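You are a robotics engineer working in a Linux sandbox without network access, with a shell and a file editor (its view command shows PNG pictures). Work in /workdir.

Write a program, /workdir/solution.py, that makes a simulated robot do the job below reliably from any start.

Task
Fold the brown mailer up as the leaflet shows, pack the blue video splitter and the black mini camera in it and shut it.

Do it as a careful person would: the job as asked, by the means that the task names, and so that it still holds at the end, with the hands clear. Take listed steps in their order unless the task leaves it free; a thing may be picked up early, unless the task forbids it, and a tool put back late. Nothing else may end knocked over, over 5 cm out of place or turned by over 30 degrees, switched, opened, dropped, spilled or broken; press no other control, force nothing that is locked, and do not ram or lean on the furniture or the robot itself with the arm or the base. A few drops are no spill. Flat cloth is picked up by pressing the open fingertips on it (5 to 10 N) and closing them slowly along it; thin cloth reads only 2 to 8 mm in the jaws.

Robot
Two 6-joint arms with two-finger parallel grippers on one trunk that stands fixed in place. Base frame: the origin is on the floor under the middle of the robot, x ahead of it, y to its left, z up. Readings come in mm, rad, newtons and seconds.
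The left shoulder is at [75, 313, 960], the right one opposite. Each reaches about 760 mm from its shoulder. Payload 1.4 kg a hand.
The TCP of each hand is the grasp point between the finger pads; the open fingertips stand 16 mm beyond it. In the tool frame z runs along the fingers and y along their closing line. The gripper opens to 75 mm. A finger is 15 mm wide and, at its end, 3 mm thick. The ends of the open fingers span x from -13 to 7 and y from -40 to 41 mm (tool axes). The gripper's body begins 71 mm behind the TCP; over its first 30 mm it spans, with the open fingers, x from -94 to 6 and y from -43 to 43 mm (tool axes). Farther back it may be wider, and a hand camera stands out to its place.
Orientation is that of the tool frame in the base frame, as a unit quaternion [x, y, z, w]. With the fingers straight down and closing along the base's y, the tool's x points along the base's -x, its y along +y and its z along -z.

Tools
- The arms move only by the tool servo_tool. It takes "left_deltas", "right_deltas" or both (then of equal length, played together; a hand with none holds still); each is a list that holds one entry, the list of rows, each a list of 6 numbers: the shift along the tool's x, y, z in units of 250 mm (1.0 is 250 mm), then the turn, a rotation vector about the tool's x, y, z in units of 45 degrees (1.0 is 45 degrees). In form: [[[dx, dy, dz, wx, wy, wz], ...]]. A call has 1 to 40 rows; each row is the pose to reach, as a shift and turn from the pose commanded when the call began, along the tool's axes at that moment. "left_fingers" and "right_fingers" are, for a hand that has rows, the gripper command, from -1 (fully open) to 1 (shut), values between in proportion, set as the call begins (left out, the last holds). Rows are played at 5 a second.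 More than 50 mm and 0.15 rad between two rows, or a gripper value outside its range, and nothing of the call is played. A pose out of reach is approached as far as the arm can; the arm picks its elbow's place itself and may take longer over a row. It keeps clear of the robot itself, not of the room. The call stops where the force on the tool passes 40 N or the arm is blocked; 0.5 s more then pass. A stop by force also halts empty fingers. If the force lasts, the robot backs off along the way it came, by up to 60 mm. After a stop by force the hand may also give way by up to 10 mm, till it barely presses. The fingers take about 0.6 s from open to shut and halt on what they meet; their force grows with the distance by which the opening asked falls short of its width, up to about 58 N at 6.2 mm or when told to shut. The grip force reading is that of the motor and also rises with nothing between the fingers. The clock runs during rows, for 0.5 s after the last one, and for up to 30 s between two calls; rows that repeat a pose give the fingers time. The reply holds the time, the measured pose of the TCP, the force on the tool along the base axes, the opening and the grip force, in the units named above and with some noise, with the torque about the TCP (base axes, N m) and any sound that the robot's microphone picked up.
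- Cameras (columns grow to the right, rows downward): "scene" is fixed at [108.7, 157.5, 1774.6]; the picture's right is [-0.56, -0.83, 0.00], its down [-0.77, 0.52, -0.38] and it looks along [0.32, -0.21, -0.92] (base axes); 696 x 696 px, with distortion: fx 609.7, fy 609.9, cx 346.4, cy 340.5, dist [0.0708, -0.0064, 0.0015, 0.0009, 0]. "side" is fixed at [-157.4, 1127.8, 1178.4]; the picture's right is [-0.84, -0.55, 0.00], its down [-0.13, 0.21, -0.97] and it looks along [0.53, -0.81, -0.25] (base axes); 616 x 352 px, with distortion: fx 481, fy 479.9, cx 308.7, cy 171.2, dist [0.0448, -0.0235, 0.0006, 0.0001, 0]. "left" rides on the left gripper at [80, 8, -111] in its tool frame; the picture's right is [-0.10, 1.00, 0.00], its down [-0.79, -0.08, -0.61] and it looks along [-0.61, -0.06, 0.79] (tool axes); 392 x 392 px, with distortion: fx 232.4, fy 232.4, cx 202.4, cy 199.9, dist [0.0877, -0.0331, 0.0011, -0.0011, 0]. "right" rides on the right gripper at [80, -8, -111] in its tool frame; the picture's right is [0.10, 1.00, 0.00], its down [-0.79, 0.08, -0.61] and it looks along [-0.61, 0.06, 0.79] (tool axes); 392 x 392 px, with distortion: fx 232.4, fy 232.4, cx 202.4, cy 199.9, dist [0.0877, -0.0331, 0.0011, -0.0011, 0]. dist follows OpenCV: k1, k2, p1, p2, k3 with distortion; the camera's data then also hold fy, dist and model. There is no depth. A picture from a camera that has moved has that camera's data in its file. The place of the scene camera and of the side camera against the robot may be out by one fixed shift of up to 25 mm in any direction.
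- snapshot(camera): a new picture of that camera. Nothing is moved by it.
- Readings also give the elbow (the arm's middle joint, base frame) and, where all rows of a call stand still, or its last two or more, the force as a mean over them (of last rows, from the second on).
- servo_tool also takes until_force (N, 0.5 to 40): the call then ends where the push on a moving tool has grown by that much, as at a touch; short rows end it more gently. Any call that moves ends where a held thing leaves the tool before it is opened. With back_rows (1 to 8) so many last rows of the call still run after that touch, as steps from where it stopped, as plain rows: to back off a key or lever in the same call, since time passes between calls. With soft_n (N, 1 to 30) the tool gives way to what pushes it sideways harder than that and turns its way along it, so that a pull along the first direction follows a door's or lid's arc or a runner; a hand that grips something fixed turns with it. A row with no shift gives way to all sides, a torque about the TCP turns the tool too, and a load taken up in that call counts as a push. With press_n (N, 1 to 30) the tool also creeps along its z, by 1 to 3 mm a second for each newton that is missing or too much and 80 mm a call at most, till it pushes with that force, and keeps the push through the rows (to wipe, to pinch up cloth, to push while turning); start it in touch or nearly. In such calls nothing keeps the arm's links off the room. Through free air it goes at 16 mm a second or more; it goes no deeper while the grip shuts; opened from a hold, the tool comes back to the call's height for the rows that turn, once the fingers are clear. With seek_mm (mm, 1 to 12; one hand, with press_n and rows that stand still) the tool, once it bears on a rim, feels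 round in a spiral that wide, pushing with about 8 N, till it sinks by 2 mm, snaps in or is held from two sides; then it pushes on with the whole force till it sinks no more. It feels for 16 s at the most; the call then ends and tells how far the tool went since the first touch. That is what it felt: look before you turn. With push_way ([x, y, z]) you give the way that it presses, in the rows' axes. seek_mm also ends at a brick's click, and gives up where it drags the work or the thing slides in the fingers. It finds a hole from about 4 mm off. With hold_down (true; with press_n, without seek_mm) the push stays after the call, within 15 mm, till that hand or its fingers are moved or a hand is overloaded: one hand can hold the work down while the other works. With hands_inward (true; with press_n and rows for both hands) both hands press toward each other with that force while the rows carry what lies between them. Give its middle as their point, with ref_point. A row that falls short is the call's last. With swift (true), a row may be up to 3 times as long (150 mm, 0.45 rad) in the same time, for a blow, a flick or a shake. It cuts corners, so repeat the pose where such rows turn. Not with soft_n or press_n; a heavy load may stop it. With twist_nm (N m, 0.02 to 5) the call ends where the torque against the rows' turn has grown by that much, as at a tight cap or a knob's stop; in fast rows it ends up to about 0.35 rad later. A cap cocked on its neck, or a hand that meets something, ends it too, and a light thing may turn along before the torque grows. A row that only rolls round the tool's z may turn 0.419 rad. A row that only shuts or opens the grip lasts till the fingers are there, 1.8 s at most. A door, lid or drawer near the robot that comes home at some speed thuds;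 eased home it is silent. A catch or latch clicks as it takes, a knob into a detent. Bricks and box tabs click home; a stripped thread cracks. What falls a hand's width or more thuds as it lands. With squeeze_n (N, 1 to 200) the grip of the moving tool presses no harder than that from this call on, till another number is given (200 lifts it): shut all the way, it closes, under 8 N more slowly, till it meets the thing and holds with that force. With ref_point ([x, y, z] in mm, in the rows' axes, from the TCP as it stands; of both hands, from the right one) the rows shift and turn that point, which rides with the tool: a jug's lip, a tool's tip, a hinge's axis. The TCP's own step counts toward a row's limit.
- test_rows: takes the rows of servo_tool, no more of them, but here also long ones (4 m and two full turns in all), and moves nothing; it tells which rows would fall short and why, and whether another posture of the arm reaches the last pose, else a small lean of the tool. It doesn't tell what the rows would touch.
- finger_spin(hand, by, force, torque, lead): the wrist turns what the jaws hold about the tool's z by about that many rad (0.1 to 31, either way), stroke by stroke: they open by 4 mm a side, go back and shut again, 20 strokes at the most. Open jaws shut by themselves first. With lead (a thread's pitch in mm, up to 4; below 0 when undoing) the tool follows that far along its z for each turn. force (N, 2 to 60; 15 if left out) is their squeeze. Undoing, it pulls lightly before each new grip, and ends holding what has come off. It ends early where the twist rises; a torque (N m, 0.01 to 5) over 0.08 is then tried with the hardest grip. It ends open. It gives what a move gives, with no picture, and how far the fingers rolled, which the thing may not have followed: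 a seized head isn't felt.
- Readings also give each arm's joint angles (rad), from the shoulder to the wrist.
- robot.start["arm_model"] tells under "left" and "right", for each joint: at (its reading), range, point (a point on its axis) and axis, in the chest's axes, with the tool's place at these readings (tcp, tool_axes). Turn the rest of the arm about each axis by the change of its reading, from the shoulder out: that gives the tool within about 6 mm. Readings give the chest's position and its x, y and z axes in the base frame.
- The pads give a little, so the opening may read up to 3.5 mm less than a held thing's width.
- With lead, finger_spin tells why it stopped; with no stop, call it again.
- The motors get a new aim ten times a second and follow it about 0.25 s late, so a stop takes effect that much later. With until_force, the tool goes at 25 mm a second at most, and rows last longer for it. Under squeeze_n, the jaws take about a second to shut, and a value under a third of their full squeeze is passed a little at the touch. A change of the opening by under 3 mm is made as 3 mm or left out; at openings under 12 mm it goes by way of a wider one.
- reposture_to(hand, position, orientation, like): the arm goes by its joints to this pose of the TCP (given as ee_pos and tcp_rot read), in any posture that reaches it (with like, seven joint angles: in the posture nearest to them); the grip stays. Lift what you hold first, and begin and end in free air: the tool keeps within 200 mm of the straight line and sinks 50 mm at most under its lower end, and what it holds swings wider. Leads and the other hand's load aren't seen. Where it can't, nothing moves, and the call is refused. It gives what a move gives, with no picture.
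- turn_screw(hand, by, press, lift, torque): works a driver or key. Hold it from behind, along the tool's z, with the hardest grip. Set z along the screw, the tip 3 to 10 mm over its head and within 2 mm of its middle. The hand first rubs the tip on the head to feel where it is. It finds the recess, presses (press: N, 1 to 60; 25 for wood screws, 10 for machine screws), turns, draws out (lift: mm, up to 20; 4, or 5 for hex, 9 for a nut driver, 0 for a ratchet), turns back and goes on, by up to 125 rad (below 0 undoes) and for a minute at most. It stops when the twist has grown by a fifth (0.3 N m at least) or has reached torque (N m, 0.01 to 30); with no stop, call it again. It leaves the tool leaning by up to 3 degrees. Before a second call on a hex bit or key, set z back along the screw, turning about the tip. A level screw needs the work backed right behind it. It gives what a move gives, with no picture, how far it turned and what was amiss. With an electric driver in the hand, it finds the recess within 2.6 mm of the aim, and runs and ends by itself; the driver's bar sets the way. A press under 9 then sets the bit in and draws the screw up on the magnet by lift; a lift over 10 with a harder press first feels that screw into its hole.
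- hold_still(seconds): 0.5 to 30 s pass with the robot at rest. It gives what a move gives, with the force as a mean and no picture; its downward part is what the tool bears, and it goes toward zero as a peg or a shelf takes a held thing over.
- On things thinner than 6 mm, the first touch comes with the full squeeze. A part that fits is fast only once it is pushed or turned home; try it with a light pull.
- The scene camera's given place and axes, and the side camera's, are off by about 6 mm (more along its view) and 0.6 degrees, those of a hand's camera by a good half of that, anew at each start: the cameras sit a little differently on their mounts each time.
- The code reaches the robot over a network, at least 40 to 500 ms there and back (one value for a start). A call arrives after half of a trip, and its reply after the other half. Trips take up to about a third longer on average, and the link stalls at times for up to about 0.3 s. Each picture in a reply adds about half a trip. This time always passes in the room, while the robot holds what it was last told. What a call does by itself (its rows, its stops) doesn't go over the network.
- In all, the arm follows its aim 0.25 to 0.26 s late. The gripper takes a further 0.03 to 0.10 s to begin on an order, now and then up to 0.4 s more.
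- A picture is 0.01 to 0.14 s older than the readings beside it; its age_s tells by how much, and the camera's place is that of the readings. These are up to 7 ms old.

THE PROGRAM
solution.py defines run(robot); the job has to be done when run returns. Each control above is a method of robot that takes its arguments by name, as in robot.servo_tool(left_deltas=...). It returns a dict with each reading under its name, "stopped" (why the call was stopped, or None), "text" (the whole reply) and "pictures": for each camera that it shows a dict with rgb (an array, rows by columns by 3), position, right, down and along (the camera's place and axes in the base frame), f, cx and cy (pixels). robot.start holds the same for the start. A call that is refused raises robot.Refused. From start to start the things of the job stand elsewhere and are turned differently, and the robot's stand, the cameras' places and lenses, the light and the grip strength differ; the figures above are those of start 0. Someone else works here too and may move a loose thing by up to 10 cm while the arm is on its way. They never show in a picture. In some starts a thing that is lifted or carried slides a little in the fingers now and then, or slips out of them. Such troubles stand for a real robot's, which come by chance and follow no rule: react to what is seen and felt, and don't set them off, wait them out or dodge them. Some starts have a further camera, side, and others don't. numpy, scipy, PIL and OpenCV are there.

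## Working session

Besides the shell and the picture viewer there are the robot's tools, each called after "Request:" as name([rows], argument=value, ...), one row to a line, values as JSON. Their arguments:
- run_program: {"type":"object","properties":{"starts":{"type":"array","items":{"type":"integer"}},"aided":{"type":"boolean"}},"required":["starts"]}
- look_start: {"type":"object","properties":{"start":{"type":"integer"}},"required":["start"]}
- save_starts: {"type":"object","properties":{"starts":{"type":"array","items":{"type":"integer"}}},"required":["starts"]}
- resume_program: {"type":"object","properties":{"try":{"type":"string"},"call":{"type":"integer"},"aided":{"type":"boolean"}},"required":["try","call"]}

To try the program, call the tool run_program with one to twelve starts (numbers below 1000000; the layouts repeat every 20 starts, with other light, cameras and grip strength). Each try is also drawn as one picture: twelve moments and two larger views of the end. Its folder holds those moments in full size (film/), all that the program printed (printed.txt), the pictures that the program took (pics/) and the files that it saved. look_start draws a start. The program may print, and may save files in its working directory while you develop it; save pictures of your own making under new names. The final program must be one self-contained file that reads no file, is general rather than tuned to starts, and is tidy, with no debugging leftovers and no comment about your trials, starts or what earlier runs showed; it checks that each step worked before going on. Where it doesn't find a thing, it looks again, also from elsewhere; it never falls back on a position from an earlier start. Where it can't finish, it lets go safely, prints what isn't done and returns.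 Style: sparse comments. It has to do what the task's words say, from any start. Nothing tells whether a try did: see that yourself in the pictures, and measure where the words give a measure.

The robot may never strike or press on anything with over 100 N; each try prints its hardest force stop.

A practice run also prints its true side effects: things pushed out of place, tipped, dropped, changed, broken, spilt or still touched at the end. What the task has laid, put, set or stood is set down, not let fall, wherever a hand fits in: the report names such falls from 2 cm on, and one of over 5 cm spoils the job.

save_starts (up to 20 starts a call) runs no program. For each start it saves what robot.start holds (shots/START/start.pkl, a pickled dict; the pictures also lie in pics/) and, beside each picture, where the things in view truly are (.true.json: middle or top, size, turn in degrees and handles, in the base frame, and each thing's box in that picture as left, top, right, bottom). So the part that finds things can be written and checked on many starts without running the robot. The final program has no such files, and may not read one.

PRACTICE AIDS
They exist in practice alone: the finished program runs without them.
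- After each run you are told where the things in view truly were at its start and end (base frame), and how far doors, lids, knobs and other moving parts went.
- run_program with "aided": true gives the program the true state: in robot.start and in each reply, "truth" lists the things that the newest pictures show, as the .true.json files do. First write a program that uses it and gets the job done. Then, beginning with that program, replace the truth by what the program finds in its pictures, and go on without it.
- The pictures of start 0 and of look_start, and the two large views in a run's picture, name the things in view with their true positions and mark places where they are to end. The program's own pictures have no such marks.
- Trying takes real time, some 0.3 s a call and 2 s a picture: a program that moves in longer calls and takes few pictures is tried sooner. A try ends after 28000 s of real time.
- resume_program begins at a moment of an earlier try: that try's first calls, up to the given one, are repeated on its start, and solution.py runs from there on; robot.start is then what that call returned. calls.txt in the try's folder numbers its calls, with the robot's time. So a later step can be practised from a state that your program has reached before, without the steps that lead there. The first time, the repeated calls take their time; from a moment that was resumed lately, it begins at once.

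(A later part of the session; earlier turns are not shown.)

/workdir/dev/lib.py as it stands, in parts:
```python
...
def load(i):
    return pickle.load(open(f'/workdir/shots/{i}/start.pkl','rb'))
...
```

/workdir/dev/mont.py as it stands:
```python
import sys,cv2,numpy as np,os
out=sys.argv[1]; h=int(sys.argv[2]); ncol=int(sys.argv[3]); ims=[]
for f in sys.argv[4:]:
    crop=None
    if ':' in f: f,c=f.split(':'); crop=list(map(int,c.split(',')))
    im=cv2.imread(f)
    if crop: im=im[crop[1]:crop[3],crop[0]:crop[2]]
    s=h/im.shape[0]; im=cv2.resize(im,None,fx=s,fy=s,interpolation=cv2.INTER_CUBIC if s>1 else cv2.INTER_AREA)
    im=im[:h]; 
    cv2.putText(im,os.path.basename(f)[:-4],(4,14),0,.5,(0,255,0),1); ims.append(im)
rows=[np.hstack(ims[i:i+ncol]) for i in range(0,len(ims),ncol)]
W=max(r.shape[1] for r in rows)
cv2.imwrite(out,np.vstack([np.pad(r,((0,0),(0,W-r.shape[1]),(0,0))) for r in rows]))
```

```bash
cd /workdir; R=$(ls -d runs/* | tail -1); echo $R; cut -c1-190 $R/printed.txt; ls $R/pics/*.png
```

```text
runs/003_start0
 t=3.8 left cmd [470.4 347.5 904.5] err [-4.5  4.7  3.5] rot [ 1.1 -0.1  2.6] F [-6.7 -0.6 -0.7] w 0.0 stop None []
 t=3.8 right cmd [374.6  35.1 955.2] err [ 4.1 -3.7  3. ] rot [-0.1 -0.8 -0.4] F [-3.3 -3.  -1.5] w 0.0 stop None []
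 t=5.6 left cmd [470.4 347.5 774.5] err [-1.8  5.9  8. ] rot [ 1.  -0.3  2.6] F [-0.2 -0.3  0.4] w 0.0 stop None []
 t=5.6 right cmd [374.6  35.1 775.2] err [ 4.  -1.1  5.9] rot [ 0.1 -1.  -0.4] F [0.4 0.  1.4] w 0.0 stop None []
 t=7.3 left cmd [470.4 347.5 746.5] err [-2.7  5.9 10.1] rot [ 1.  -0.3  2.5] F [-1.   0.6  2.7] w 0.0 stop None []
 t=7.3 right cmd [374.6  35.1 740.2] err [ 3.4  0.5 17.3] rot [ 0.1 -1.  -0.4] F [-2.6 -3.3  7.5] w 0.0 stop None []
     tip [-280.2   -4.     2. ] liw=-0.0 row=0.0 bw=0.0 fw=0.0 lwt=-0.0 rbe=0.0 rfe=0.0 rwt=-0.0 low=0.0 riw=-0.0 lfe=0.0 lbe=0.0 [([388.0, 78.0, 741.0], -107.0, 0)]
     tip [38.4  3.4  2.3] liw=-0.0 row=0.0 bw=0.0 fw=0.0 lwt=-0.0 rbe=0.0 rfe=0.0 rwt=-0.0 low=0.0 riw=-0.0 lfe=0.0 lbe=0.0 [([388.0, 78.0, 741.0], -107.0, 0)]
 t=10.1 left cmd [466.  333.1 749.5] err [ 1.6 17.3  7.2] rot [ 2.5 -0.7  2.4] F [1.9 4.3 2.5] w 0.0 stop None []
     tip [-277.7   -3.3    1.9] liw=-0.0 row=0.0 bw=0.0 fw=0.0 lwt=-0.0 rbe=0.0 rfe=0.0 rwt=-0.0 low=0.0 riw=-0.0 lfe=0.0 lbe=0.0 [([388.0, 78.0, 741.0], -107.0, 0)]
 t=11.5 left cmd [463.1 323.5 749.5] err [ 4.5 21.3  7. ] rot [ 3.2 -1.2  2.7] F [3.8 4.3 3.9] w 0.0 stop None []
     tip [-272.5   -1.5    1.6] liw=-0.0 row=0.0 bw=0.0 lwt=-0.0 fw=0.0 rbe=0.0 rfe=0.0 rwt=-0.0 low=0.0 riw=-0.0 lfe=0.0 lbe=0.0 [([388.0, 78.0, 741.0], -107.0, 0)]
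 t=12.8 left cmd [460.1 314.  749.5] err [ 7.4 19.   7.2] rot [ 3.4 -1.6  2.3] F [3.9 3.8 2.7] w 0.0 stop None []
     tip [-261.3    1.9    1.8] liw=-0.0 lwt=-0.0 row=0.0 bw=0.0 fw=0.0 rbe=0.0 low=0.0 rfe=0.0 rwt=-0.0 lbe=0.0 lfe=0.0 riw=-0.0 [([388.0, 78.0, 741.0], -107.0, 0)]
 t=14.4 left cmd [459.5 312.  759. ] err [ 1.6  8.5 -1.9] rot [ 2.  -0.5  1.6] F [ 3.2  0.9 -1. ] w 0.0 stop None []
     tip [-247.    -0.8    2.4] liw=-0.0 lwt=-0.0 row=0.0 bw=0.0 fw=0.0 low=0.0 rbe=0.0 rfe=0.0 rwt=-0.0 lfe=0.0 lbe=0.0 riw=-0.0 [([388.0, 78.0, 741.0], -107.0, 0)]
 t=15.5 left cmd [459.5 311.8 763.6] err [-3.3  7.  -4.1] rot [1.5 0.6 1.7] F [ 2.   0.  -2.2] w 0.0 stop None []
     tip [-243.8   -5.3    4.9] liw=-0.0 lwt=-0.0 row=0.0 bw=0.0 fw=0.0 low=0.0 rbe=0.0 rfe=0.0 rwt=-0.0 lfe=0.0 lbe=0.0 riw=-0.0 [([388.0, 78.0, 741.0], -107.0, 0)]
 t=16.6 left cmd [459.4 311.4 768.1] err [-3.6  6.3 -4.6] rot [1.3 0.7 1.7] F [ 1.1  1.3 -2.2] w 0.0 stop None []
     tip [-242.6   -5.3    8.9] liw=-0.0 lwt=-0.0 row=0.0 bw=0.0 fw=0.0 low=0.0 rbe=0.0 rfe=0.0 rwt=-0.0 lfe=0.0 lbe=0.0 riw=-0.0 [([388.0, 78.0, 741.0], -107.0, 0)]
 t=18.8 left cmd [459.1 310.5 774.8] err [-4.9  6.3 -5.1] rot [1.3 1.  1.7] F [-0.4  0.6 -2.4] w 0.0 stop None []
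     tip [-241.2   -6.7   15.1] liw=-0.0 lwt=-0.0 row=0.0 bw=0.0 fw=0.0 low=0.0 rbe=0.0 rfe=0.0 rwt=-0.0 lfe=0.0 lbe=0.0 riw=-0.0 [([388.0, 78.0, 741.0], -107.0, 0)]
 t=20.1 left cmd [455.9 300.  779.5] err [-3.5  5.7 -2.5] rot [1.  0.7 1.7] F [ 3.   1.3 -1.2] w 0.0 stop None []
     tip [-230.    -5.    22.4] liw=-0.0 lwt=-0.0 row=0.0 bw=0.0 low=0.0 fw=0.0 rbe=0.0 rfe=0.0 rwt=-0.0 lfe=0.0 lbe=0.0 riw=-0.0 [([388.0, 78.0, 741.0], -107.0, 0)]
 t=21.4 left cmd [454.5 295.6 795.5] err [-3.1  5.8 -3.8] rot [1.1 0.7 1.7] F [ 1.1  1.  -1.4] w 0.0 stop None []
     tip [-225.6   -4.7   37.1] liw=-0.0 lwt=-0.0 row=0.0 bw=0.0 low=0.0 fw=0.0 rbe=0.0 rfe=0.0 rwt=-0.0 lfe=0.0 lbe=0.0 riw=-0.0 [([388.0, 78.0, 741.0], -107.0, 0)]
 t=24.0 left cmd [451.9 287.1 814.5] err [-3.6  5.3 -5. ] rot [1.1 0.7 1.7] F [ 0.7  0.9 -0.7] w 0.0 stop None []
     tip [-216.1   -5.1   54.9] liw=-0.0 lwt=-0.0 row=0.0 bw=0.0 fw=0.0 low=0.0 rbe=0.0 rfe=0.0 rwt=-0.0 lfe=0.0 lbe=0.0 riw=-0.0 [([388.0, 78.0, 741.0], -107.0, 0)]
 t=25.7 left cmd [446.4 268.9 839.4] err [-3.3  4.4 -5.5] rot [1.1 1.  1.8] F [ 2.   0.8 -1.4] w 0.0 stop None []
     tip [-196.3   -4.5   79.3] liw=-0.0 lwt=-0.0 row=0.0 bw=0.0 fw=0.0 low=0.0 rbe=0.0 rfe=0.0 rwt=-0.0 lfe=0.0 lbe=0.0 riw=-0.0 [([388.0, 78.0, 741.0], -107.0, 0)]
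 t=27.4 left cmd [439.1 245.1 858.4] err [ 1.4  4.3 -3.8] rot [1.1 0.2 1.8] F [2.7 0.6 0.2] w 0.0 stop None []
     tip [-172.7    0.2  100. ] row=0.0 bw=0.0 fw=0.0 lwt=-0.0 liw=-0.0 low=0.0 rbe=0.0 rfe=0.0 rwt=-0.0 lfe=0.0 lbe=0.0 riw=-0.0 [([388.0, 79.0, 741.0], -107.0, 0)]
 t=30.2 left cmd [430.6 217.4 870.4] err [ 2.9  2.7 -3.8] rot [1.1 0.4 1.7] F [ 1.9  1.1 -0.2] w 0.0 stop None []
     tip [-142.7    2.   112. ] row=0.0 bw=0.0 fw=0.0 low=0.0 rbe=0.0 lwt=-0.0 rfe=0.0 rwt=-0.0 liw=-0.0 lbe=0.0 lfe=0.0 riw=-0.0 [([388.0, 79.0, 741.0], -107.0, 0)]
 t=31.8 left cmd [421.6 187.7 874.5] err [ 2.   4.  -3.1] rot [1.3 0.8 1.8] F [ 1.8  0.2 -1. ] w 0.0 stop None []
     tip [-112.6    0.7  116.8] row=0.0 bw=0.0 fw=0.0 rbe=0.0 rfe=0.0 low=0.0 rwt=-0.0 lwt=-0.0 lfe=0.0 lbe=0.0 liw=-0.0 riw=-0.0 [([388.0, 79.0, 741.0], -107.0, 0)]
 t=33.5 left cmd [412.5 158.  870.4] err [ 3.5  3.2 -3.5] rot [1.4 0.8 1.8] F [0.5 0.6 0.5] w 0.0 stop None []
     tip [-81.3   2.4 112.3] row=0.0 bw=0.0 fw=0.0 rbe=0.0 rfe=0.0 low=0.0 rwt=-0.0 lwt=-0.0 lfe=0.0 lbe=0.0 riw=-0.0 liw=-0.0 [([388.0, 79.0, 741.0], -107.0, 0)]
 t=35.1 left cmd [404.  130.4 858.4] err [6.2 1.5 2.8] rot [ 0.8 -0.1  1.8] F [0.8 0.6 1.4] w 0.0 stop None []
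     tip [-51.5   5.6 106.6] row=0.0 bw=0.0 fw=0.0 rbe=0.0 rfe=0.0 rwt=-0.0 low=0.0 lbe=0.0 lfe=0.0 lwt=-0.0 riw=-0.0 l=-0.0 [([388.0, 79.0, 741.0], -107.0, 0)]
 t=38.0 left cmd [412.5 158.  870.4] err [ 0.6  0.2 -5.5] rot [1.4 0.9 1.9] F [-0.8 -0.6 -1.8] w 0.0 stop None []
     tip [-77.5   0.4 110.3] row=0.0 bw=0.0 fw=0.0 rbe=0.0 rfe=0.0 low=0.0 rwt=-0.0 lwt=-0.0 lfe=0.0 lbe=0.0 riw=-0.0 liw=-0.0 [([388.0, 79.0, 741.0], -107.0, 0)]
 t=39.7 left cmd [421.6 187.7 874.5] err [-0.9  0.9 -4.9] rot [1.4 0.9 1.9] F [-2.9 -0.3 -0.9] w 0.0 stop None []
     tip [-108.8   -1.2  115. ] row=0.0 bw=0.0 fw=0.0 rbe=0.0 low=0.0 rfe=0.0 rwt=-0.0 lwt=-0.0 lfe=0.0 lbe=0.0 liw=-0.0 riw=-0.0 [([388.0, 79.0, 741.0], -107.0, 0)]
 t=41.5 left cmd [430.6 217.4 870.4] err [-0.   0.8  2.8] rot [ 1.1 -0.2  1.9] F [-1.9 -0.7 -1.1] w 0.0 stop None []
     tip [-140.    -0.1  118.6] row=0.0 bw=0.0 fw=0.0 rbe=0.0 rfe=0.0 low=0.0 lwt=-0.0 rwt=-0.0 liw=-0.0 lfe=0.0 lbe=0.0 riw=-0.0 [([388.0, 79.0, 741.0], -107.0, 0)]
 t=43.1 left cmd [439.1 245.1 858.4] err [-0.6  0.8  3.7] rot [ 0.9 -0.1  1.9] F [-2.6  0.2 -0.9] w 0.0 stop None []
     tip [-168.8   -0.6  107.5] row=0.0 bw=0.0 fw=0.0 lwt=-0.0 low=0.0 liw=-0.0 rbe=0.0 rfe=0.0 rwt=-0.0 lfe=0.0 lbe=0.0 riw=-0.0 [([388.0, 79.0, 741.0], -107.0, 0)]
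 t=44.8 left cmd [446.4 268.9 839.4] err [-4.2  0.   3.7] rot [0.6 0.6 1.9] F [-3.5 -0.2  0.4] w 0.0 stop None []
     tip [-191.7   -4.    88.5] row=0.0 bw=0.0 liw=-0.0 lwt=-0.0 fw=0.0 low=0.0 rbe=0.0 rfe=0.0 rwt=-0.0 lfe=0.0 lbe=0.0 riw=-0.0 [([388.0, 79.0, 741.0], -107.0, 0)]
 t=46.3 left cmd [470.4 347.5 904.5] err [-3.5  1.2  4.6] rot [ 0.5 -0.   2.2] F [-6.2 -1.5 -1.9] w 0.0 stop None []
     tip [-275.3   -3.5  154.5] row=0.0 bw=0.0 fw=0.0 rbe=0.0 rfe=0.0 rwt=-0.0 riw=-0.0 liw=-0.0 low=0.0 l=-0.0 lbe=0.0 lwt=-0.0 [([388.0, 79.0, 741.0], -107.0, 0)]
     tip [-275.7   -3.2  154.7] row=0.0 bw=0.0 fw=0.0 rbe=0.0 rfe=0.0 rwt=-0.0 riw=-0.0 liw=-0.0 low=0.0 l=-0.0 lbe=0.0 lwt=-0.0 [([388.0, 79.0, 741.0], -107.0, 0)]
runs/003_start0/pics/000_left.png
runs/003_start0/pics/000_right.png
runs/003_start0/pics/000_scene.png
runs/003_start0/pics/000_side.png
runs/003_start0/pics/005_left.png
runs/003_start0/pics/006_scene.png
runs/003_start0/pics/010_left.png
runs/003_start0/pics/015_left.png
runs/003_start0/pics/016_side.png
runs/003_start0/pics/021_left.png
runs/003_start0/pics/022_side.png
runs/003_start0/pics/027_left.png
runs/003_start0/pics/028_side.png
runs/003_start0/pics/034_left.png
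runs/003_start0/pics/036_side.png
runs/003_start0/pics/046_side.png
```

```bash
cd /workdir; P=runs/003_start0/pics; ls -l --time-style=full-iso $P/*.png runs/003_start0/*.* | awk '{print $7,$9}' | sort | cut -c1-8,19-; python3 dev/mont.py v/m.png 450 4 $P/005_left.png $P/010_left.png $P/015_left.png $P/006_scene.png:60,280,460,680
```

```text
00:00:00 runs/003_start0/calls.txt
00:00:00 runs/003_start0/film.png
00:00:00 runs/003_start0/pics/000_left.png
00:00:00 runs/003_start0/pics/000_right.png
00:00:00 runs/003_start0/pics/000_scene.png
00:00:00 runs/003_start0/pics/000_side.png
00:00:00 runs/003_start0/pics/005_left.png
00:00:00 runs/003_start0/pics/006_scene.png
00:00:00 runs/003_start0/pics/010_left.png
00:00:00 runs/003_start0/pics/015_left.png
00:00:00 runs/003_start0/pics/016_side.png
00:00:00 runs/003_start0/pics/021_left.png
00:00:00 runs/003_start0/pics/022_side.png
00:00:00 runs/003_start0/pics/027_left.png
00:00:00 runs/003_start0/pics/028_side.png
00:00:00 runs/003_start0/pics/034_left.png
00:00:00 runs/003_start0/pics/036_side.png
00:00:00 runs/003_start0/pics/046_side.png
01:24:07 runs/003_start0/solution.py
01:26:53 runs/003_start0/printed.txt
```

View /workdir/v/m.png

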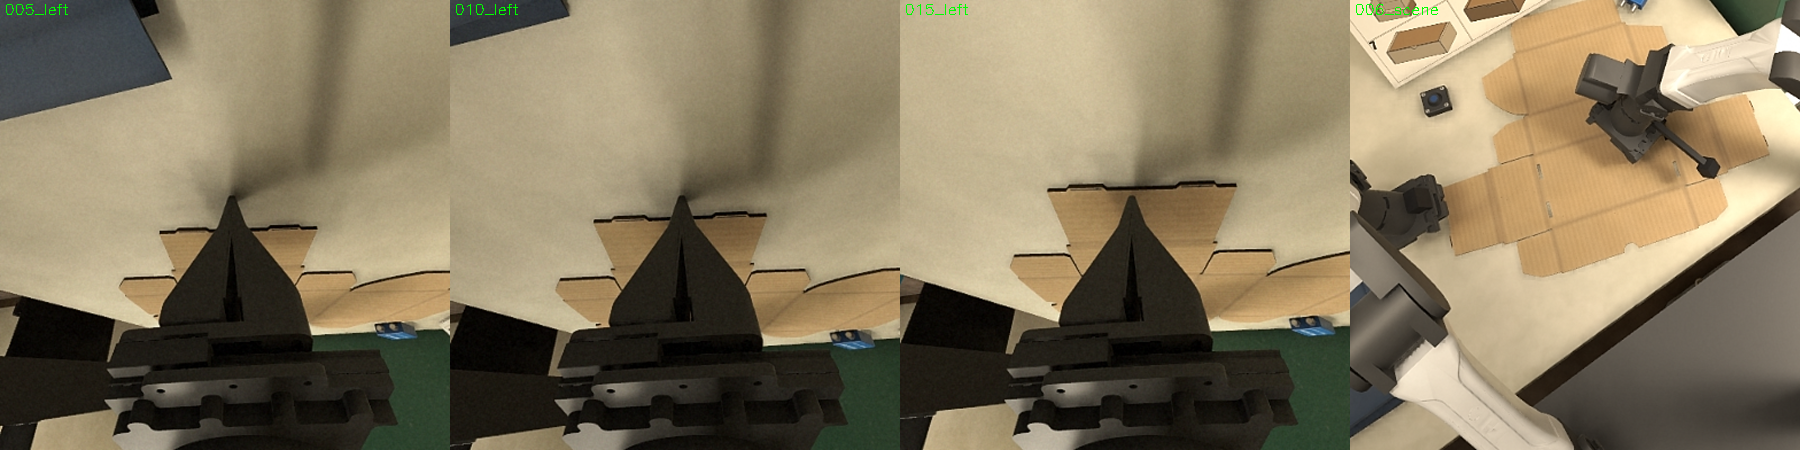

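```bash
cd /workdir/dev; cat > base0.py <<'E'
import numpy as np, cv2, pickle, time, os
from scipy.spatial.transform import Rotation as Rot
np.set_printoptions(precision=1, suppress=True, linewidth=200)
def rv(R): return Rot.from_matrix(R).as_rotvec()
def ex(w): return Rot.from_rotvec(w).as_matrix()
def Rz(d): return ex([0,0,np.radians(d)])
def Rx(d): return ex([np.radians(d),0,0])
def Ry(d): return ex([0,np.radians(d),0])
DOWN=np.diag([-1.,1,-1])
def log(*a):
    with open('log.txt','a') as f: print(*a,file=f)
def variant(): return int(os.getcwd().split('start')[-1].split('_')[0])//20
class Bot:
    def __init__(s,robot):
        s.r=robot; s.last=robot.start; s.log=[]; s.t0=time.time(); s.pics=[]
        s.cmd={h:s.pose(h) for h in('left','right')}
    def pose(s,h):
        return np.array(s.last[h+'_ee_pos'],float),Rot.from_quat(s.last[h+'_tcp_rot']).as_matrix()
    def rows(s,h,way,step,rstep):
        p0,R0=s.cmd[h]; out=[]; p,R=p0,R0
        for q,Q in way:
            q=np.array(q,float); w=rv(R.T@Q)
            n=max(1,int(np.ceil(max(np.linalg.norm(q-p)/step,np.linalg.norm(w)/rstep))))
            for k in range(1,n+1): out.append((p+(q-p)*k/n,R@ex(w*k/n)))
            p,R=q,Q
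        return out
    def go(s,left=None,right=None,lf=None,rf=None,step=45,rstep=.14,hold=0,**kw):
        seq={h:s.rows(h,w,step,rstep) for h,w in(('left',left),('right',right)) if w is not None}
        n=max(len(v) for v in seq.values())+hold
        for v in seq.values(): v+= [v[-1]]*(n-len(v))
        for a in range(0,n,40):
            args=dict(kw)
            for h,v in seq.items():
                p0,R0=s.cmd[h]
                args[h+'_deltas']=[[list(map(float,np.r_[R0.T@(p-p0)/250,rv(R0.T@R)/(np.pi/4)])) for p,R in v[a:a+40]]]
                f=lf if h=='left' else rf
                if f is not None: args[h+'_fingers']=f
            s.last=s.r.servo_tool(**args)
            for h,v in seq.items(): s.cmd[h]=v[a:a+40][-1]
            s.log.append(dict(rows={h:v[a:a+40] for h,v in seq.items()},cmd=dict(s.cmd),r={k:v for k,v in s.last.items() if k!='pictures'},wall=time.time()-s.t0))
            if s.last['stopped']: log('STOP',s.last['stopped']); break
        extra=[l for l in s.last['text'].split('\n') if not l.startswith(('left_','right_','chest','time_s','left joints','right joints'))]
        if extra: log('   TEXT',extra)
        pickle.dump(s.log,open('log.pkl','wb'))
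        return s.last
    def snap(s,cam):
        r=s.r.snapshot(camera=cam); s.snapr=r
        s.log.append(dict(snap=cam,truth=r.get('truth'),wall=time.time()-s.t0))
        return r['pictures'][cam]
def boxframe(tr):
    m=[t for t in tr if t['name']=='brown mailer'][0]
    return np.array([m['centre'][0],m['centre'][1],740.]),Rz(m['yaw'])
def things(r):
    t=r['truth']; return t['things'] if isinstance(t,dict) else t
def angles(r):
    return ' '.join(sorted(f"{''.join(w[0] for w in t['name'].split()[2:])}={t['now']}" for t in things(r) if 'mailer' in t['name'] and 'now' in t and abs(t['now'])>.3))+' '+str([(t['centre'],t['yaw'],t.get('tilt')) for t in things(r) if t['name']=='brown mailer'])
def ori(cam,pitch=0,roll=0):
    # cam: direction of the camera side in the box frame; pitch>0 leans toward the camera; roll>0 leans toward tool +y
    return Rz(cam)@np.diag([1.,-1,-1])@Ry(-pitch)@Rx(roll)
class Fr:
    def __init__(s,o,R): s.o=o; s.R=R
    def __call__(s,u,v,z,O,tip=(0,0,16)):
        R=s.R@O; return s.o+s.R@np.array([u,v,z],float)-R@np.array(tip,float),R
    def inv(s,p,R,tip=(0,0,16)): return s.R.T@(p+R@np.array(tip,float)-s.o)
def fing(w): return 1-2*w/75
E
cat > kin.py <<'E'
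LOW=np.array([-2.583,-1.536,0.035,-1.536,0.035,-2.059]); HIGH=np.array([3.019,2.059,3.054,1.536,3.107,2.059])
def fk(hand,q):
    s=1 if hand=='left' else -1
    R=ex([0,0,-s*q[0]]); p=np.array([60,300*s,960.])+R@[20,0,0]; pts=[p]
    R=R@ex([0,q[1],0]); p=p+R@[0,0,264]; pts.append(p)
    R=R@ex([0,q[2]-np.pi/2,0]); p=p+R@[245,0,60]; pts.append(p)
    R=R@ex([0,q[3]-np.pi/2,0]); p=p+R@[0,0,-74]; pts.append(p)
    R=R@ex([s*(q[4]-np.pi/2),0,0])@ex([0,0,s*q[5]])
    return p+R@[-44,0,-166.3],R@DOWN,pts
def ik(hand,p,R):
    s=1 if hand=='left' else -1
    W=p+R@[-44,0,-166.3]-[60,300*s,960]
    az=np.arctan2(W[1],W[0]); A=ex([0,0,az]); M=A.T@R@DOWN; W=A.T@W
    pitch,a,b=Rot.from_matrix(M).as_euler('YXZ')
    x,z=W[0]-20+74*np.sin(pitch),W[2]+74*np.cos(pitch)
    d=np.hypot(x,z); L=np.hypot(245,60)
    c=(d*d-264**2-L*L)/(2*264*L); e=np.arccos(np.clip(c,-1,1))
    q2=np.arctan2(x,z)-np.arctan2(L*np.sin(e),264+L*np.cos(e)); q3=e+np.arctan2(60,245)
    q=np.array([-s*az,q2,q3,pitch+np.pi-q2-q3,np.pi/2+s*a,s*b])
    return q,min((q-LOW).min(),(HIGH-q).min(),(1-c)*5)
E
cat > a.py <<'E'
exec(open('base0.py').read()); exec(open('kin.py').read())
from lib import load
np.set_printoptions(precision=3)
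for i in(0,1,2):
  s=load(i)
  for h in('left','right'):
    q=np.delete(s[h+'_joint angles'],2); p,R,_=fk(h,q); print(p-s[h+'_ee_pos'],ik(h,np.array(s[h+'_ee_pos']),Rot.from_quat(s[h+'_tcp_rot']).as_matrix())[0]-q)
q=np.array([.3,.5,1.5,.4,1.1,.7])
for h in('left','right'): print(ik(h,*fk(h,q)[:2]))
E
python3 a.py
cat > e3.py <<'E'
def run(robot):
    b=Bot(robot); B=Fr(*boxframe(things(robot.start))); V=variant()%4
    def rep(tag,tip): log(tag,b.last['time_s'],'cmd',B.inv(*b.cmd['left'],tip),'tip',B.inv(*b.pose('left'),tip),'F',B.R.T@b.last['left_ft_force'],angles(b.last))
    OR=ori(-60,10,-15); hold=(40,0)
    if V==0: # side wall
        w=30; O=lambda a:ori(-90,10,40-a*.4); tip=(0,w/2+2,16); H=np.array([-108,0,0.]); D=np.array([-1,0,0.]); L=141.5; top=130
    if V==1: # front wall
        w=30; O=lambda a:ori(180,10,-30+a*.3); tip=(0,-w/2-2,16); H=np.array([-70,-59,0.]); D=np.array([0,-1,0.]); L=68; top=140; hold=(90,30); OR=ori(-60,10,-25)
    if V==2: # front ear
        w=30; O=lambda a:ori(-90,10,40-a*.4); tip=(0,w/2+2,16); H=np.array([-105,-88,0.]); D=np.array([-1,0,0.]); L=54; top=150; hold=(70,-90); OR=ori(-90,0,-25)
    if V==3: # wing
        w=0; O=lambda a:ori(-90,10,18); tip=(0,0,16); H=np.array([-96.5,197,0.]); D=np.array([-1,0,0.]); L=60; top=150; hold=(60,150)
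    P=lambda r,z,a=0:B(*(H+D*r+[0,0,z]),O(a),tip)
    b.go(left=[P(L+10,100),P(L+10,20)],right=[B(*hold,150,OR),B(*hold,20,OR)],lf=fing(w),rf=1)
    b.go(left=[P(L+10,-8)],right=[B(*hold,-18,OR)],step=12); rep('land',tip)
    b.go(left=[P(L-22,-8),P(L-22,-3)],step=10); rep('push',tip)
    b.snap('left')
    b.go(left=[P(L-22,12)],step=2.5); rep('rise',tip)
    b.go(left=[P(L-22,24)],step=3); rep('rise',tip)
    b.snap('left')
    r=L-15
    A=lambda a:P(r*np.cos(np.radians(a)),r*np.sin(np.radians(a))+2,a)
    for way in([45,60],[40,20],[45,70,90],[70,45,25],[45,70,90,110,top],[110,90],[70,45]):
        b.go(left=[A(a) for a in way],step=20); rep(f'a{way[-1]}',tip)
        if way[-1]==top: b.snap('left'); b.snap('side')
    b.last=robot.hold_still(seconds=3); rep('wait',tip)
    pickle.dump(b.log,open('log.pkl','wb')); log([round(l['wall']) for l in b.log])
E
cat base0.py kin.py e3.py > ../solution.py
```

```text
[-0.161 -0.047  0.102] [ 0.     0.     0.    -0.001  0.     0.001]
[-0.132 -0.243  0.038] [ 0.001  0.001 -0.001  0.001  0.     0.   ]
[0.035 0.256 0.122] [ 0.001  0.001 -0.     0.    -0.     0.001]
[ 0.203  0.194 -0.198] [-0.001  0.001 -0.001  0.002  0.    -0.001]
[-0.037 -0.087  0.176] [-0.001  0.002 -0.003  0.002 -0.001  0.002]
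[-0.127 -0.065 -0.337] [-0.    -0.002  0.001 -0.002  0.    -0.   ]
(array([0.3, 0.5, 1.5, 0.4, 1.1, 0.7]), np.float64(1.0650000000000004))
(array([0.3, 0.5, 1.5, 0.4, 1.1, 0.7]), np.float64(1.0650000000000002))
```

Request:
run_program(starts=[0,20,40,60], aided=true)

```text
start 0: the program ran to its end; ended at 34 s after 17 calls; force stops 0; side effects: post box is still touched; picture: runs/004_start0/film.png
truly, at the start (base frame, mm): brown mailer middle [388.0, 78.0, 741.0], turned -107.0 degrees; blue video splitter middle [634.0, -148.0, 750.0], turned 117.0 degrees; brown mailer inside top [392.0, 77.0, 743.0], turned -107.0 degrees; black mini camera middle [640.0, 245.0, 751.0], turned -14.0 degrees; folded work shorts middle [408.0, 578.0, 764.0], turned -89.0 degrees; folded work shorts middle [402.0, 569.0, 748.0], turned -91.0 degrees; top tool cabinet drawer middle [551.0, -600.0, 872.0], slid to 0.0 (shut 0.0, open 375.0); second tool cabinet drawer middle [551.0, -600.0, 779.0], slid to 0.0 (shut 0.0, open 375.0); brown mailer left front ear middle [337.0, 230.0, 741.0], turned to -0.0 degrees (shut 90.0, open 0.0); brown mailer left inner wall middle [450.0, 286.0, 741.0], turned to 0.0 degrees (shut 90.0, open 0.0); brown mailer right inner wall middle [326.0, -129.0, 741.0], turned to 0.0 degrees (shut 90.0, open 0.0); brown mailer left wall top middle [439.0, 251.0, 741.0], turned to 0.0 degrees (shut 90.0, open 0.0); brown mailer left outer wall middle [428.0, 215.0, 741.0], turned to -0.0 degrees (shut 90.0, open 0.0); brown mailer right wall top middle [337.0, -94.0, 741.0], turned to 0.0 degrees (shut 90.0, open 0.0); third tool cabinet drawer middle [551.0, -600.0, 685.0], slid to 0.0 (shut 0.0, open 375.0)
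truly, at the end (base frame, mm): brown mailer middle [388.0, 79.0, 741.0], turned -107.0 degrees; blue video splitter middle [634.0, -148.0, 750.0], turned 117.0 degrees; brown mailer inside top [392.0, 77.0, 743.0], turned -107.0 degrees; black mini camera middle [640.0, 245.0, 751.0], turned -14.0 degrees; brown mailer back wall middle [477.0, 52.0, 741.0], turned to 0.0 degrees (shut 90.0, open 0.0); brown mailer right outer wall middle [347.0, -58.0, 741.0], turned to 0.0 degrees (shut 90.0, open 0.0); brown mailer front wall middle [299.0, 105.0, 742.0], turned to 0.0 degrees (shut 90.0, open 0.0); brown mailer left inner wall middle [450.0, 286.0, 742.0], turned to -0.0 degrees (shut 90.0, open 0.0); brown mailer left wall top middle [439.0, 251.0, 742.0], turned to 0.0 degrees (shut 90.0, open 0.0); brown mailer right back ear middle [438.0, -73.0, 741.0], turned to 0.0 degrees (shut 90.0, open 0.0); brown mailer right front ear middle [263.0, -21.0, 742.0], turned to 0.0 degrees (shut 90.0, open 0.0); brown mailer right wall top middle [337.0, -94.0, 742.0], turned to -0.0 degrees (shut 90.0, open 0.0); brown mailer left outer wall middle [429.0, 215.0, 741.0], turned to 0.0 degrees (shut 90.0, open 0.0); brown mailer left back ear middle [513.0, 178.0, 742.0], turned to 0.0 degrees (shut 90.0, open 0.0); brown mailer right inner wall middle [326.0, -129.0, 742.0], turned to -0.0 degrees (shut 90.0, open 0.0); brown mailer left front ear middle [338.0, 230.0, 742.0], turned to -0.0 degrees (shut 90.0, open 0.0)
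truly, parts that move: top tool cabinet drawer slides from 0 (shut) to 375 (open) mm: 0 at the start, 0 to 0 on the way, 0 at the end; second tool cabinet drawer slides from 0 (shut) to 375 (open) mm: 0 at the start, 0 to 0 on the way, 0 at the end; brown mailer left front ear turns from 90 (shut) to 0 (open) degrees: -0 at the start, -0 to -0 on the way, -0 at the end; brown mailer left inner wall turns from 90 (shut) to 0 (open) degrees: 0 at the start, 0 to 0 on the way, -0 at the end; brown mailer right inner wall turns from 90 (shut) to 0 (open) degrees: 0 at the start, 0 to 0 on the way, -0 at the end; brown mailer left wall top turns from 90 (shut) to 0 (open) degrees: 0 at the start, 0 to 0 on the way, 0 at the end; brown mailer left outer wall turns from 90 (shut) to 0 (open) degrees: -0 at the start, -0 to -0 on the way, 0 at the end; brown mailer right wall top turns from 90 (shut) to 0 (open) degrees: 0 at the start, 0 to 0 on the way, -0 at the end

start 20: the program ran to its end; ended at 32 s after 17 calls; force stops 2, the hardest at 54 N; side effects: post box is still touched; picture: runs/004_start20/film.png
truly, at the start (base frame, mm): brown mailer middle [388.0, 78.0, 741.0], turned -107.0 degrees; blue video splitter middle [634.0, -148.0, 750.0], turned 117.0 degrees; brown mailer inside top [392.0, 77.0, 743.0], turned -107.0 degrees; black mini camera middle [640.0, 245.0, 751.0], turned -14.0 degrees; brown mailer left front ear middle [337.0, 230.0, 741.0], turned to -0.0 degrees (shut 90.0, open 0.0); brown mailer front wall middle [299.0, 105.0, 741.0], turned to 0.0 degrees (shut 90.0, open 0.0); brown mailer left outer wall middle [428.0, 215.0, 741.0], turned to -0.0 degrees (shut 90.0, open 0.0); brown mailer left wall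 top middle [439.0, 251.0, 741.0], turned to 0.0 degrees (shut 90.0, open 0.0); top tool cabinet drawer middle [551.0, -600.0, 872.0], slid to 0.0 (shut 0.0, open 375.0); brown mailer left inner wall middle [450.0, 286.0, 741.0], turned to 0.0 degrees (shut 90.0, open 0.0); brown mailer right front ear middle [263.0, -21.0, 741.0], turned to -0.0 degrees (shut 90.0, open 0.0); second tool cabinet drawer middle [551.0, -600.0, 779.0], slid to 0.0 (shut 0.0, open 375.0); brown mailer left back ear middle [513.0, 178.0, 741.0], turned to 0.0 degrees (shut 90.0, open 0.0); brown mailer back wall middle [477.0, 52.0, 741.0], turned to -0.0 degrees (shut 90.0, open 0.0); brown mailer right outer wall middle [347.0, -58.0, 741.0], turned to -0.0 degrees (shut 90.0, open 0.0); brown mailer right inner wall middle [326.0, -129.0, 741.0], turned to 0.0 degrees (shut 90.0, open 0.0)
truly, at the end (base frame, mm): brown mailer middle [389.0, 80.0, 741.0], turned -107.0 degrees; blue video splitter middle [634.0, -148.0, 750.0], turned 117.0 degrees; brown mailer inside top [392.0, 79.0, 743.0], turned -107.0 degrees; black mini camera middle [640.0, 245.0, 751.0], turned -14.0 degrees; brown mailer right outer wall middle [348.0, -57.0, 742.0], turned to 0.0 degrees (shut 90.0, open 0.0); brown mailer right back ear middle [439.0, -72.0, 742.0], turned to 0.0 degrees (shut 90.0, open 0.0); brown mailer left front ear middle [338.0, 232.0, 742.0], turned to 0.0 degrees (shut 90.0, open 0.0); brown mailer right wall top middle [337.0, -93.0, 742.0], turned to -0.0 degrees (shut 90.0, open 0.0); brown mailer front wall middle [300.0, 106.0, 742.0], turned to 0.0 degrees (shut 90.0, open 0.0); brown mailer back wall middle [478.0, 53.0, 741.0], turned to -0.0 degrees (shut 90.0, open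 0.0); brown mailer right inner wall middle [327.0, -128.0, 742.0], turned to -0.0 degrees (shut 90.0, open 0.0); brown mailer right front ear middle [263.0, -20.0, 742.0], turned to -0.0 degrees (shut 90.0, open 0.0); brown mailer left outer wall middle [429.0, 216.0, 742.0], turned to 0.0 degrees (shut 90.0, open 0.0); brown mailer right lid wing middle [531.0, -90.0, 742.0], turned to 0.0 degrees (shut 90.0, open 0.0); brown mailer left wall top middle [440.0, 252.0, 742.0], turned to -0.0 degrees (shut 90.0, open 0.0); brown mailer lid middle [565.0, 27.0, 741.0], turned to 0.0 degrees (shut 90.0, open 0.0)
truly, parts that move: brown mailer left front ear turns from 90 (shut) to 0 (open) degrees: -0 at the start, -0 to -0 on the way, 0 at the end; brown mailer front wall turns from 90 (shut) to 0 (open) degrees: 0 at the start, 0 to 0 on the way, 0 at the end; brown mailer left outer wall turns from 90 (shut) to 0 (open) degrees: -0 at the start, -0 to -0 on the way, 0 at the end; brown mailer left wall top turns from 90 (shut) to 0 (open) degrees: 0 at the start, 0 to 0 on the way, -0 at the end; top tool cabinet drawer slides from 0 (shut) to 375 (open) mm: 0 at the start, 0 to 0 on the way, 0 at the end; brown mailer left inner wall turns from 90 (shut) to 0 (open) degrees: 0 at the start, 0 to 0 on the way, -0 at the end; brown mailer right front ear turns from 90 (shut) to 0 (open) degrees: -0 at the start, -0 to -0 on the way, -0 at the end; second tool cabinet drawer slides from 0 (shut) to 375 (open) mm: 0 at the start, 0 to 0 on the way, 0 at the end

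start 40: the program ran to its end; ended at 24 s after 17 calls; force stops 0; side effects: none; picture: runs/004_start40/film.png
truly, at the start (base frame, mm): brown mailer middle [388.0, 78.0, 741.0], turned -107.0 degrees; blue video splitter middle [634.0, -148.0, 750.0], turned 117.0 degrees; brown mailer inside top [392.0, 77.0, 743.0], turned -107.0 degrees; black mini camera middle [640.0, 245.0, 751.0], turned -14.0 degrees; folded work shorts middle [408.0, 578.0, 764.0], turned -89.0 degrees; folded work shorts middle [402.0, 569.0, 748.0], turned -91.0 degrees; top tool cabinet drawer middle [551.0, -600.0, 872.0], slid to 0.0 (shut 0.0, open 375.0); second tool cabinet drawer middle [551.0, -600.0, 779.0], slid to 0.0 (shut 0.0, open 375.0); brown mailer left inner wall middle [450.0, 286.0, 741.0], turned to 0.0 degrees (shut 90.0, open 0.0); brown mailer right inner wall middle [326.0, -129.0, 741.0], turned to 0.0 degrees (shut 90.0, open 0.0); brown mailer left front ear middle [337.0, 230.0, 741.0], turned to -0.0 degrees (shut 90.0, open 0.0); brown mailer left wall top middle [439.0, 251.0, 741.0], turned to 0.0 degrees (shut 90.0, open 0.0); third tool cabinet drawer middle [551.0, -600.0, 685.0], slid to 0.0 (shut 0.0, open 375.0); brown mailer right wall top middle [337.0, -94.0, 741.0], turned to 0.0 degrees (shut 90.0, open 0.0); brown mailer left outer wall middle [428.0, 215.0, 741.0], turned to -0.0 degrees (shut 90.0, open 0.0); brown mailer right outer wall middle [347.0, -58.0, 741.0], turned to -0.0 degrees (shut 90.0, open 0.0)
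truly, at the end (base frame, mm): brown mailer middle [383.0, 60.0, 742.0], turned -103.0 degrees; blue video splitter middle [634.0, -148.0, 750.0], turned 117.0 degrees; brown mailer inside top [387.0, 59.0, 743.0], turned -103.0 degrees; black mini camera middle [640.0, 245.0, 751.0], turned -14.0 degrees; brown mailer front wall middle [293.0, 81.0, 741.0], turned to 0.0 degrees (shut 90.0, open 0.0); brown mailer left front ear middle [322.0, 208.0, 742.0], turned to 0.0 degrees (shut 90.0, open 0.0); brown mailer right front ear middle [265.0, -48.0, 742.0], turned to 0.0 degrees (shut 90.0, open 0.0); brown mailer left outer wall middle [414.0, 199.0, 742.0], turned to -0.0 degrees (shut 90.0, open 0.0); brown mailer left wall top middle [423.0, 236.0, 742.0], turned to 0.0 degrees (shut 90.0, open 0.0); brown mailer left inner wall middle [431.0, 272.0, 742.0], turned to 0.0 degrees (shut 90.0, open 0.0); brown mailer right outer wall middle [352.0, -79.0, 742.0], turned to 0.0 degrees (shut 90.0, open 0.0); brown mailer right wall top middle [344.0, -115.0, 742.0], turned to 0.0 degrees (shut 90.0, open 0.0); brown mailer left back ear middle [501.0, 168.0, 742.0], turned to 0.0 degrees (shut 90.0, open 0.0); brown mailer right inner wall middle [336.0, -151.0, 742.0], turned to 0.0 degrees (shut 90.0, open 0.0); brown mailer back wall middle [474.0, 40.0, 742.0], turned to -0.0 degrees (shut 90.0, open 0.0); brown mailer right back ear middle [444.0, -88.0, 742.0], turned to 0.0 degrees (shut 90.0, open 0.0)
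truly, parts that move: top tool cabinet drawer slides from 0 (shut) to 375 (open) mm: 0 at the start, 0 to 0 on the way, 0 at the end; second tool cabinet drawer slides from 0 (shut) to 375 (open) mm: 0 at the start, 0 to 0 on the way, 0 at the end; brown mailer left inner wall turns from 90 (shut) to 0 (open) degrees: 0 at the start, 0 to 0 on the way, 0 at the end; brown mailer right inner wall turns from 90 (shut) to 0 (open) degrees: 0 at the start, 0 to 0 on the way, 0 at the end; brown mailer left front ear turns from 90 (shut) to 0 (open) degrees: -0 at the start, -0 to -0 on the way, 0 at the end; brown mailer left wall top turns from 90 (shut) to 0 (open) degrees: 0 at the start, 0 to 0 on the way, 0 at the end; third tool cabinet drawer slides from 0 (shut) to 375 (open) mm: 0 at the start, 0 to 0 on the way, 0 at the end; brown mailer right wall top turns from 90 (shut) to 0 (open) degrees: 0 at the start, 0 to 0 on the way, 0 at the end

start 60: the program ran to its end; ended at 21 s after 17 calls; force stops 0; side effects: none; picture: runs/004_start60/film.png
truly, at the start (base frame, mm): brown mailer middle [388.0, 78.0, 741.0], turned -107.0 degrees; blue video splitter middle [634.0, -148.0, 750.0], turned 117.0 degrees; brown mailer inside top [392.0, 77.0, 743.0], turned -107.0 degrees; black mini camera middle [640.0, 245.0, 751.0], turned -14.0 degrees; brown mailer left front ear middle [337.0, 230.0, 741.0], turned to -0.0 degrees (shut 90.0, open 0.0); brown mailer left outer wall middle [428.0, 215.0, 741.0], turned to -0.0 degrees (shut 90.0, open 0.0); brown mailer front wall middle [299.0, 105.0, 741.0], turned to 0.0 degrees (shut 90.0, open 0.0); brown mailer left wall top middle [439.0, 251.0, 741.0], turned to 0.0 degrees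 (shut 90.0, open 0.0); top tool cabinet drawer middle [551.0, -600.0, 872.0], slid to 0.0 (shut 0.0, open 375.0); brown mailer left inner wall middle [450.0, 286.0, 741.0], turned to 0.0 degrees (shut 90.0, open 0.0); brown mailer left back ear middle [513.0, 178.0, 741.0], turned to 0.0 degrees (shut 90.0, open 0.0); brown mailer back wall middle [477.0, 52.0, 741.0], turned to -0.0 degrees (shut 90.0, open 0.0); second tool cabinet drawer middle [551.0, -600.0, 779.0], slid to 0.0 (shut 0.0, open 375.0); brown mailer right front ear middle [263.0, -21.0, 741.0], turned to -0.0 degrees (shut 90.0, open 0.0); brown mailer right outer wall middle [347.0, -58.0, 741.0], turned to -0.0 degrees (shut 90.0, open 0.0); brown mailer left lid wing middle [600.0, 143.0, 741.0], turned to 0.0 degrees (shut 90.0, open 0.0)
truly, at the end (base frame, mm): brown mailer middle [388.0, 78.0, 741.0], turned -107.0 degrees; blue video splitter middle [634.0, -148.0, 750.0], turned 117.0 degrees; brown mailer inside top [392.0, 77.0, 743.0], turned -107.0 degrees; black mini camera middle [640.0, 245.0, 751.0], turned -14.0 degrees; brown mailer left back ear middle [513.0, 178.0, 741.0], turned to 0.0 degrees (shut 90.0, open 0.0); brown mailer left lid wing middle [600.0, 143.0, 741.0], turned to 0.0 degrees (shut 90.0, open 0.0); brown mailer left outer wall middle [428.0, 215.0, 741.0], turned to -0.0 degrees (shut 90.0, open 0.0); brown mailer back wall middle [477.0, 52.0, 741.0], turned to -0.0 degrees (shut 90.0, open 0.0); brown mailer left wall top middle [439.0, 251.0, 741.0], turned to 0.0 degrees (shut 90.0, open 0.0); brown mailer lid middle [565.0, 26.0, 741.0], turned to -0.0 degrees (shut 90.0, open 0.0); brown mailer left inner wall middle [450.0, 286.0, 741.0], turned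 to 0.0 degrees (shut 90.0, open 0.0); brown mailer tuck flap middle [649.0, 1.0, 741.0], turned to -0.0 degrees (shut 90.0, open 0.0); brown mailer left front ear middle [337.0, 230.0, 741.0], turned to -0.0 degrees (shut 90.0, open 0.0); brown mailer front wall middle [299.0, 105.0, 741.0], turned to 0.0 degrees (shut 90.0, open 0.0); leaflet middle [795.0, 80.0, 873.0], turned -90.0 degrees; brown mailer right back ear middle [438.0, -74.0, 741.0], turned to 0.0 degrees (shut 90.0, open 0.0)
truly, parts that move: brown mailer left front ear turns from 90 (shut) to 0 (open) degrees: -0 at the start, -0 to -0 on the way, -0 at the end; brown mailer left outer wall turns from 90 (shut) to 0 (open) degrees: -0 at the start, -0 to -0 on the way, -0 at the end; brown mailer front wall turns from 90 (shut) to 0 (open) degrees: 0 at the start, 0 to 0 on the way, 0 at the end; brown mailer left wall top turns from 90 (shut) to 0 (open) degrees: 0 at the start, 0 to 0 on the way, 0 at the end; top tool cabinet drawer slides from 0 (shut) to 375 (open) mm: 0 at the start, 0 to 0 on the way, 0 at the end; brown mailer left inner wall turns from 90 (shut) to 0 (open) degrees: 0 at the start, 0 to 0 on the way, 0 at the end; brown mailer left back ear turns from 90 (shut) to 0 (open) degrees: 0 at the start, 0 to 0 on the way, 0 at the end; brown mailer back wall turns from 90 (shut) to 0 (open) degrees: -0 at the start, -0 to -0 on the way, -0 at the end
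```

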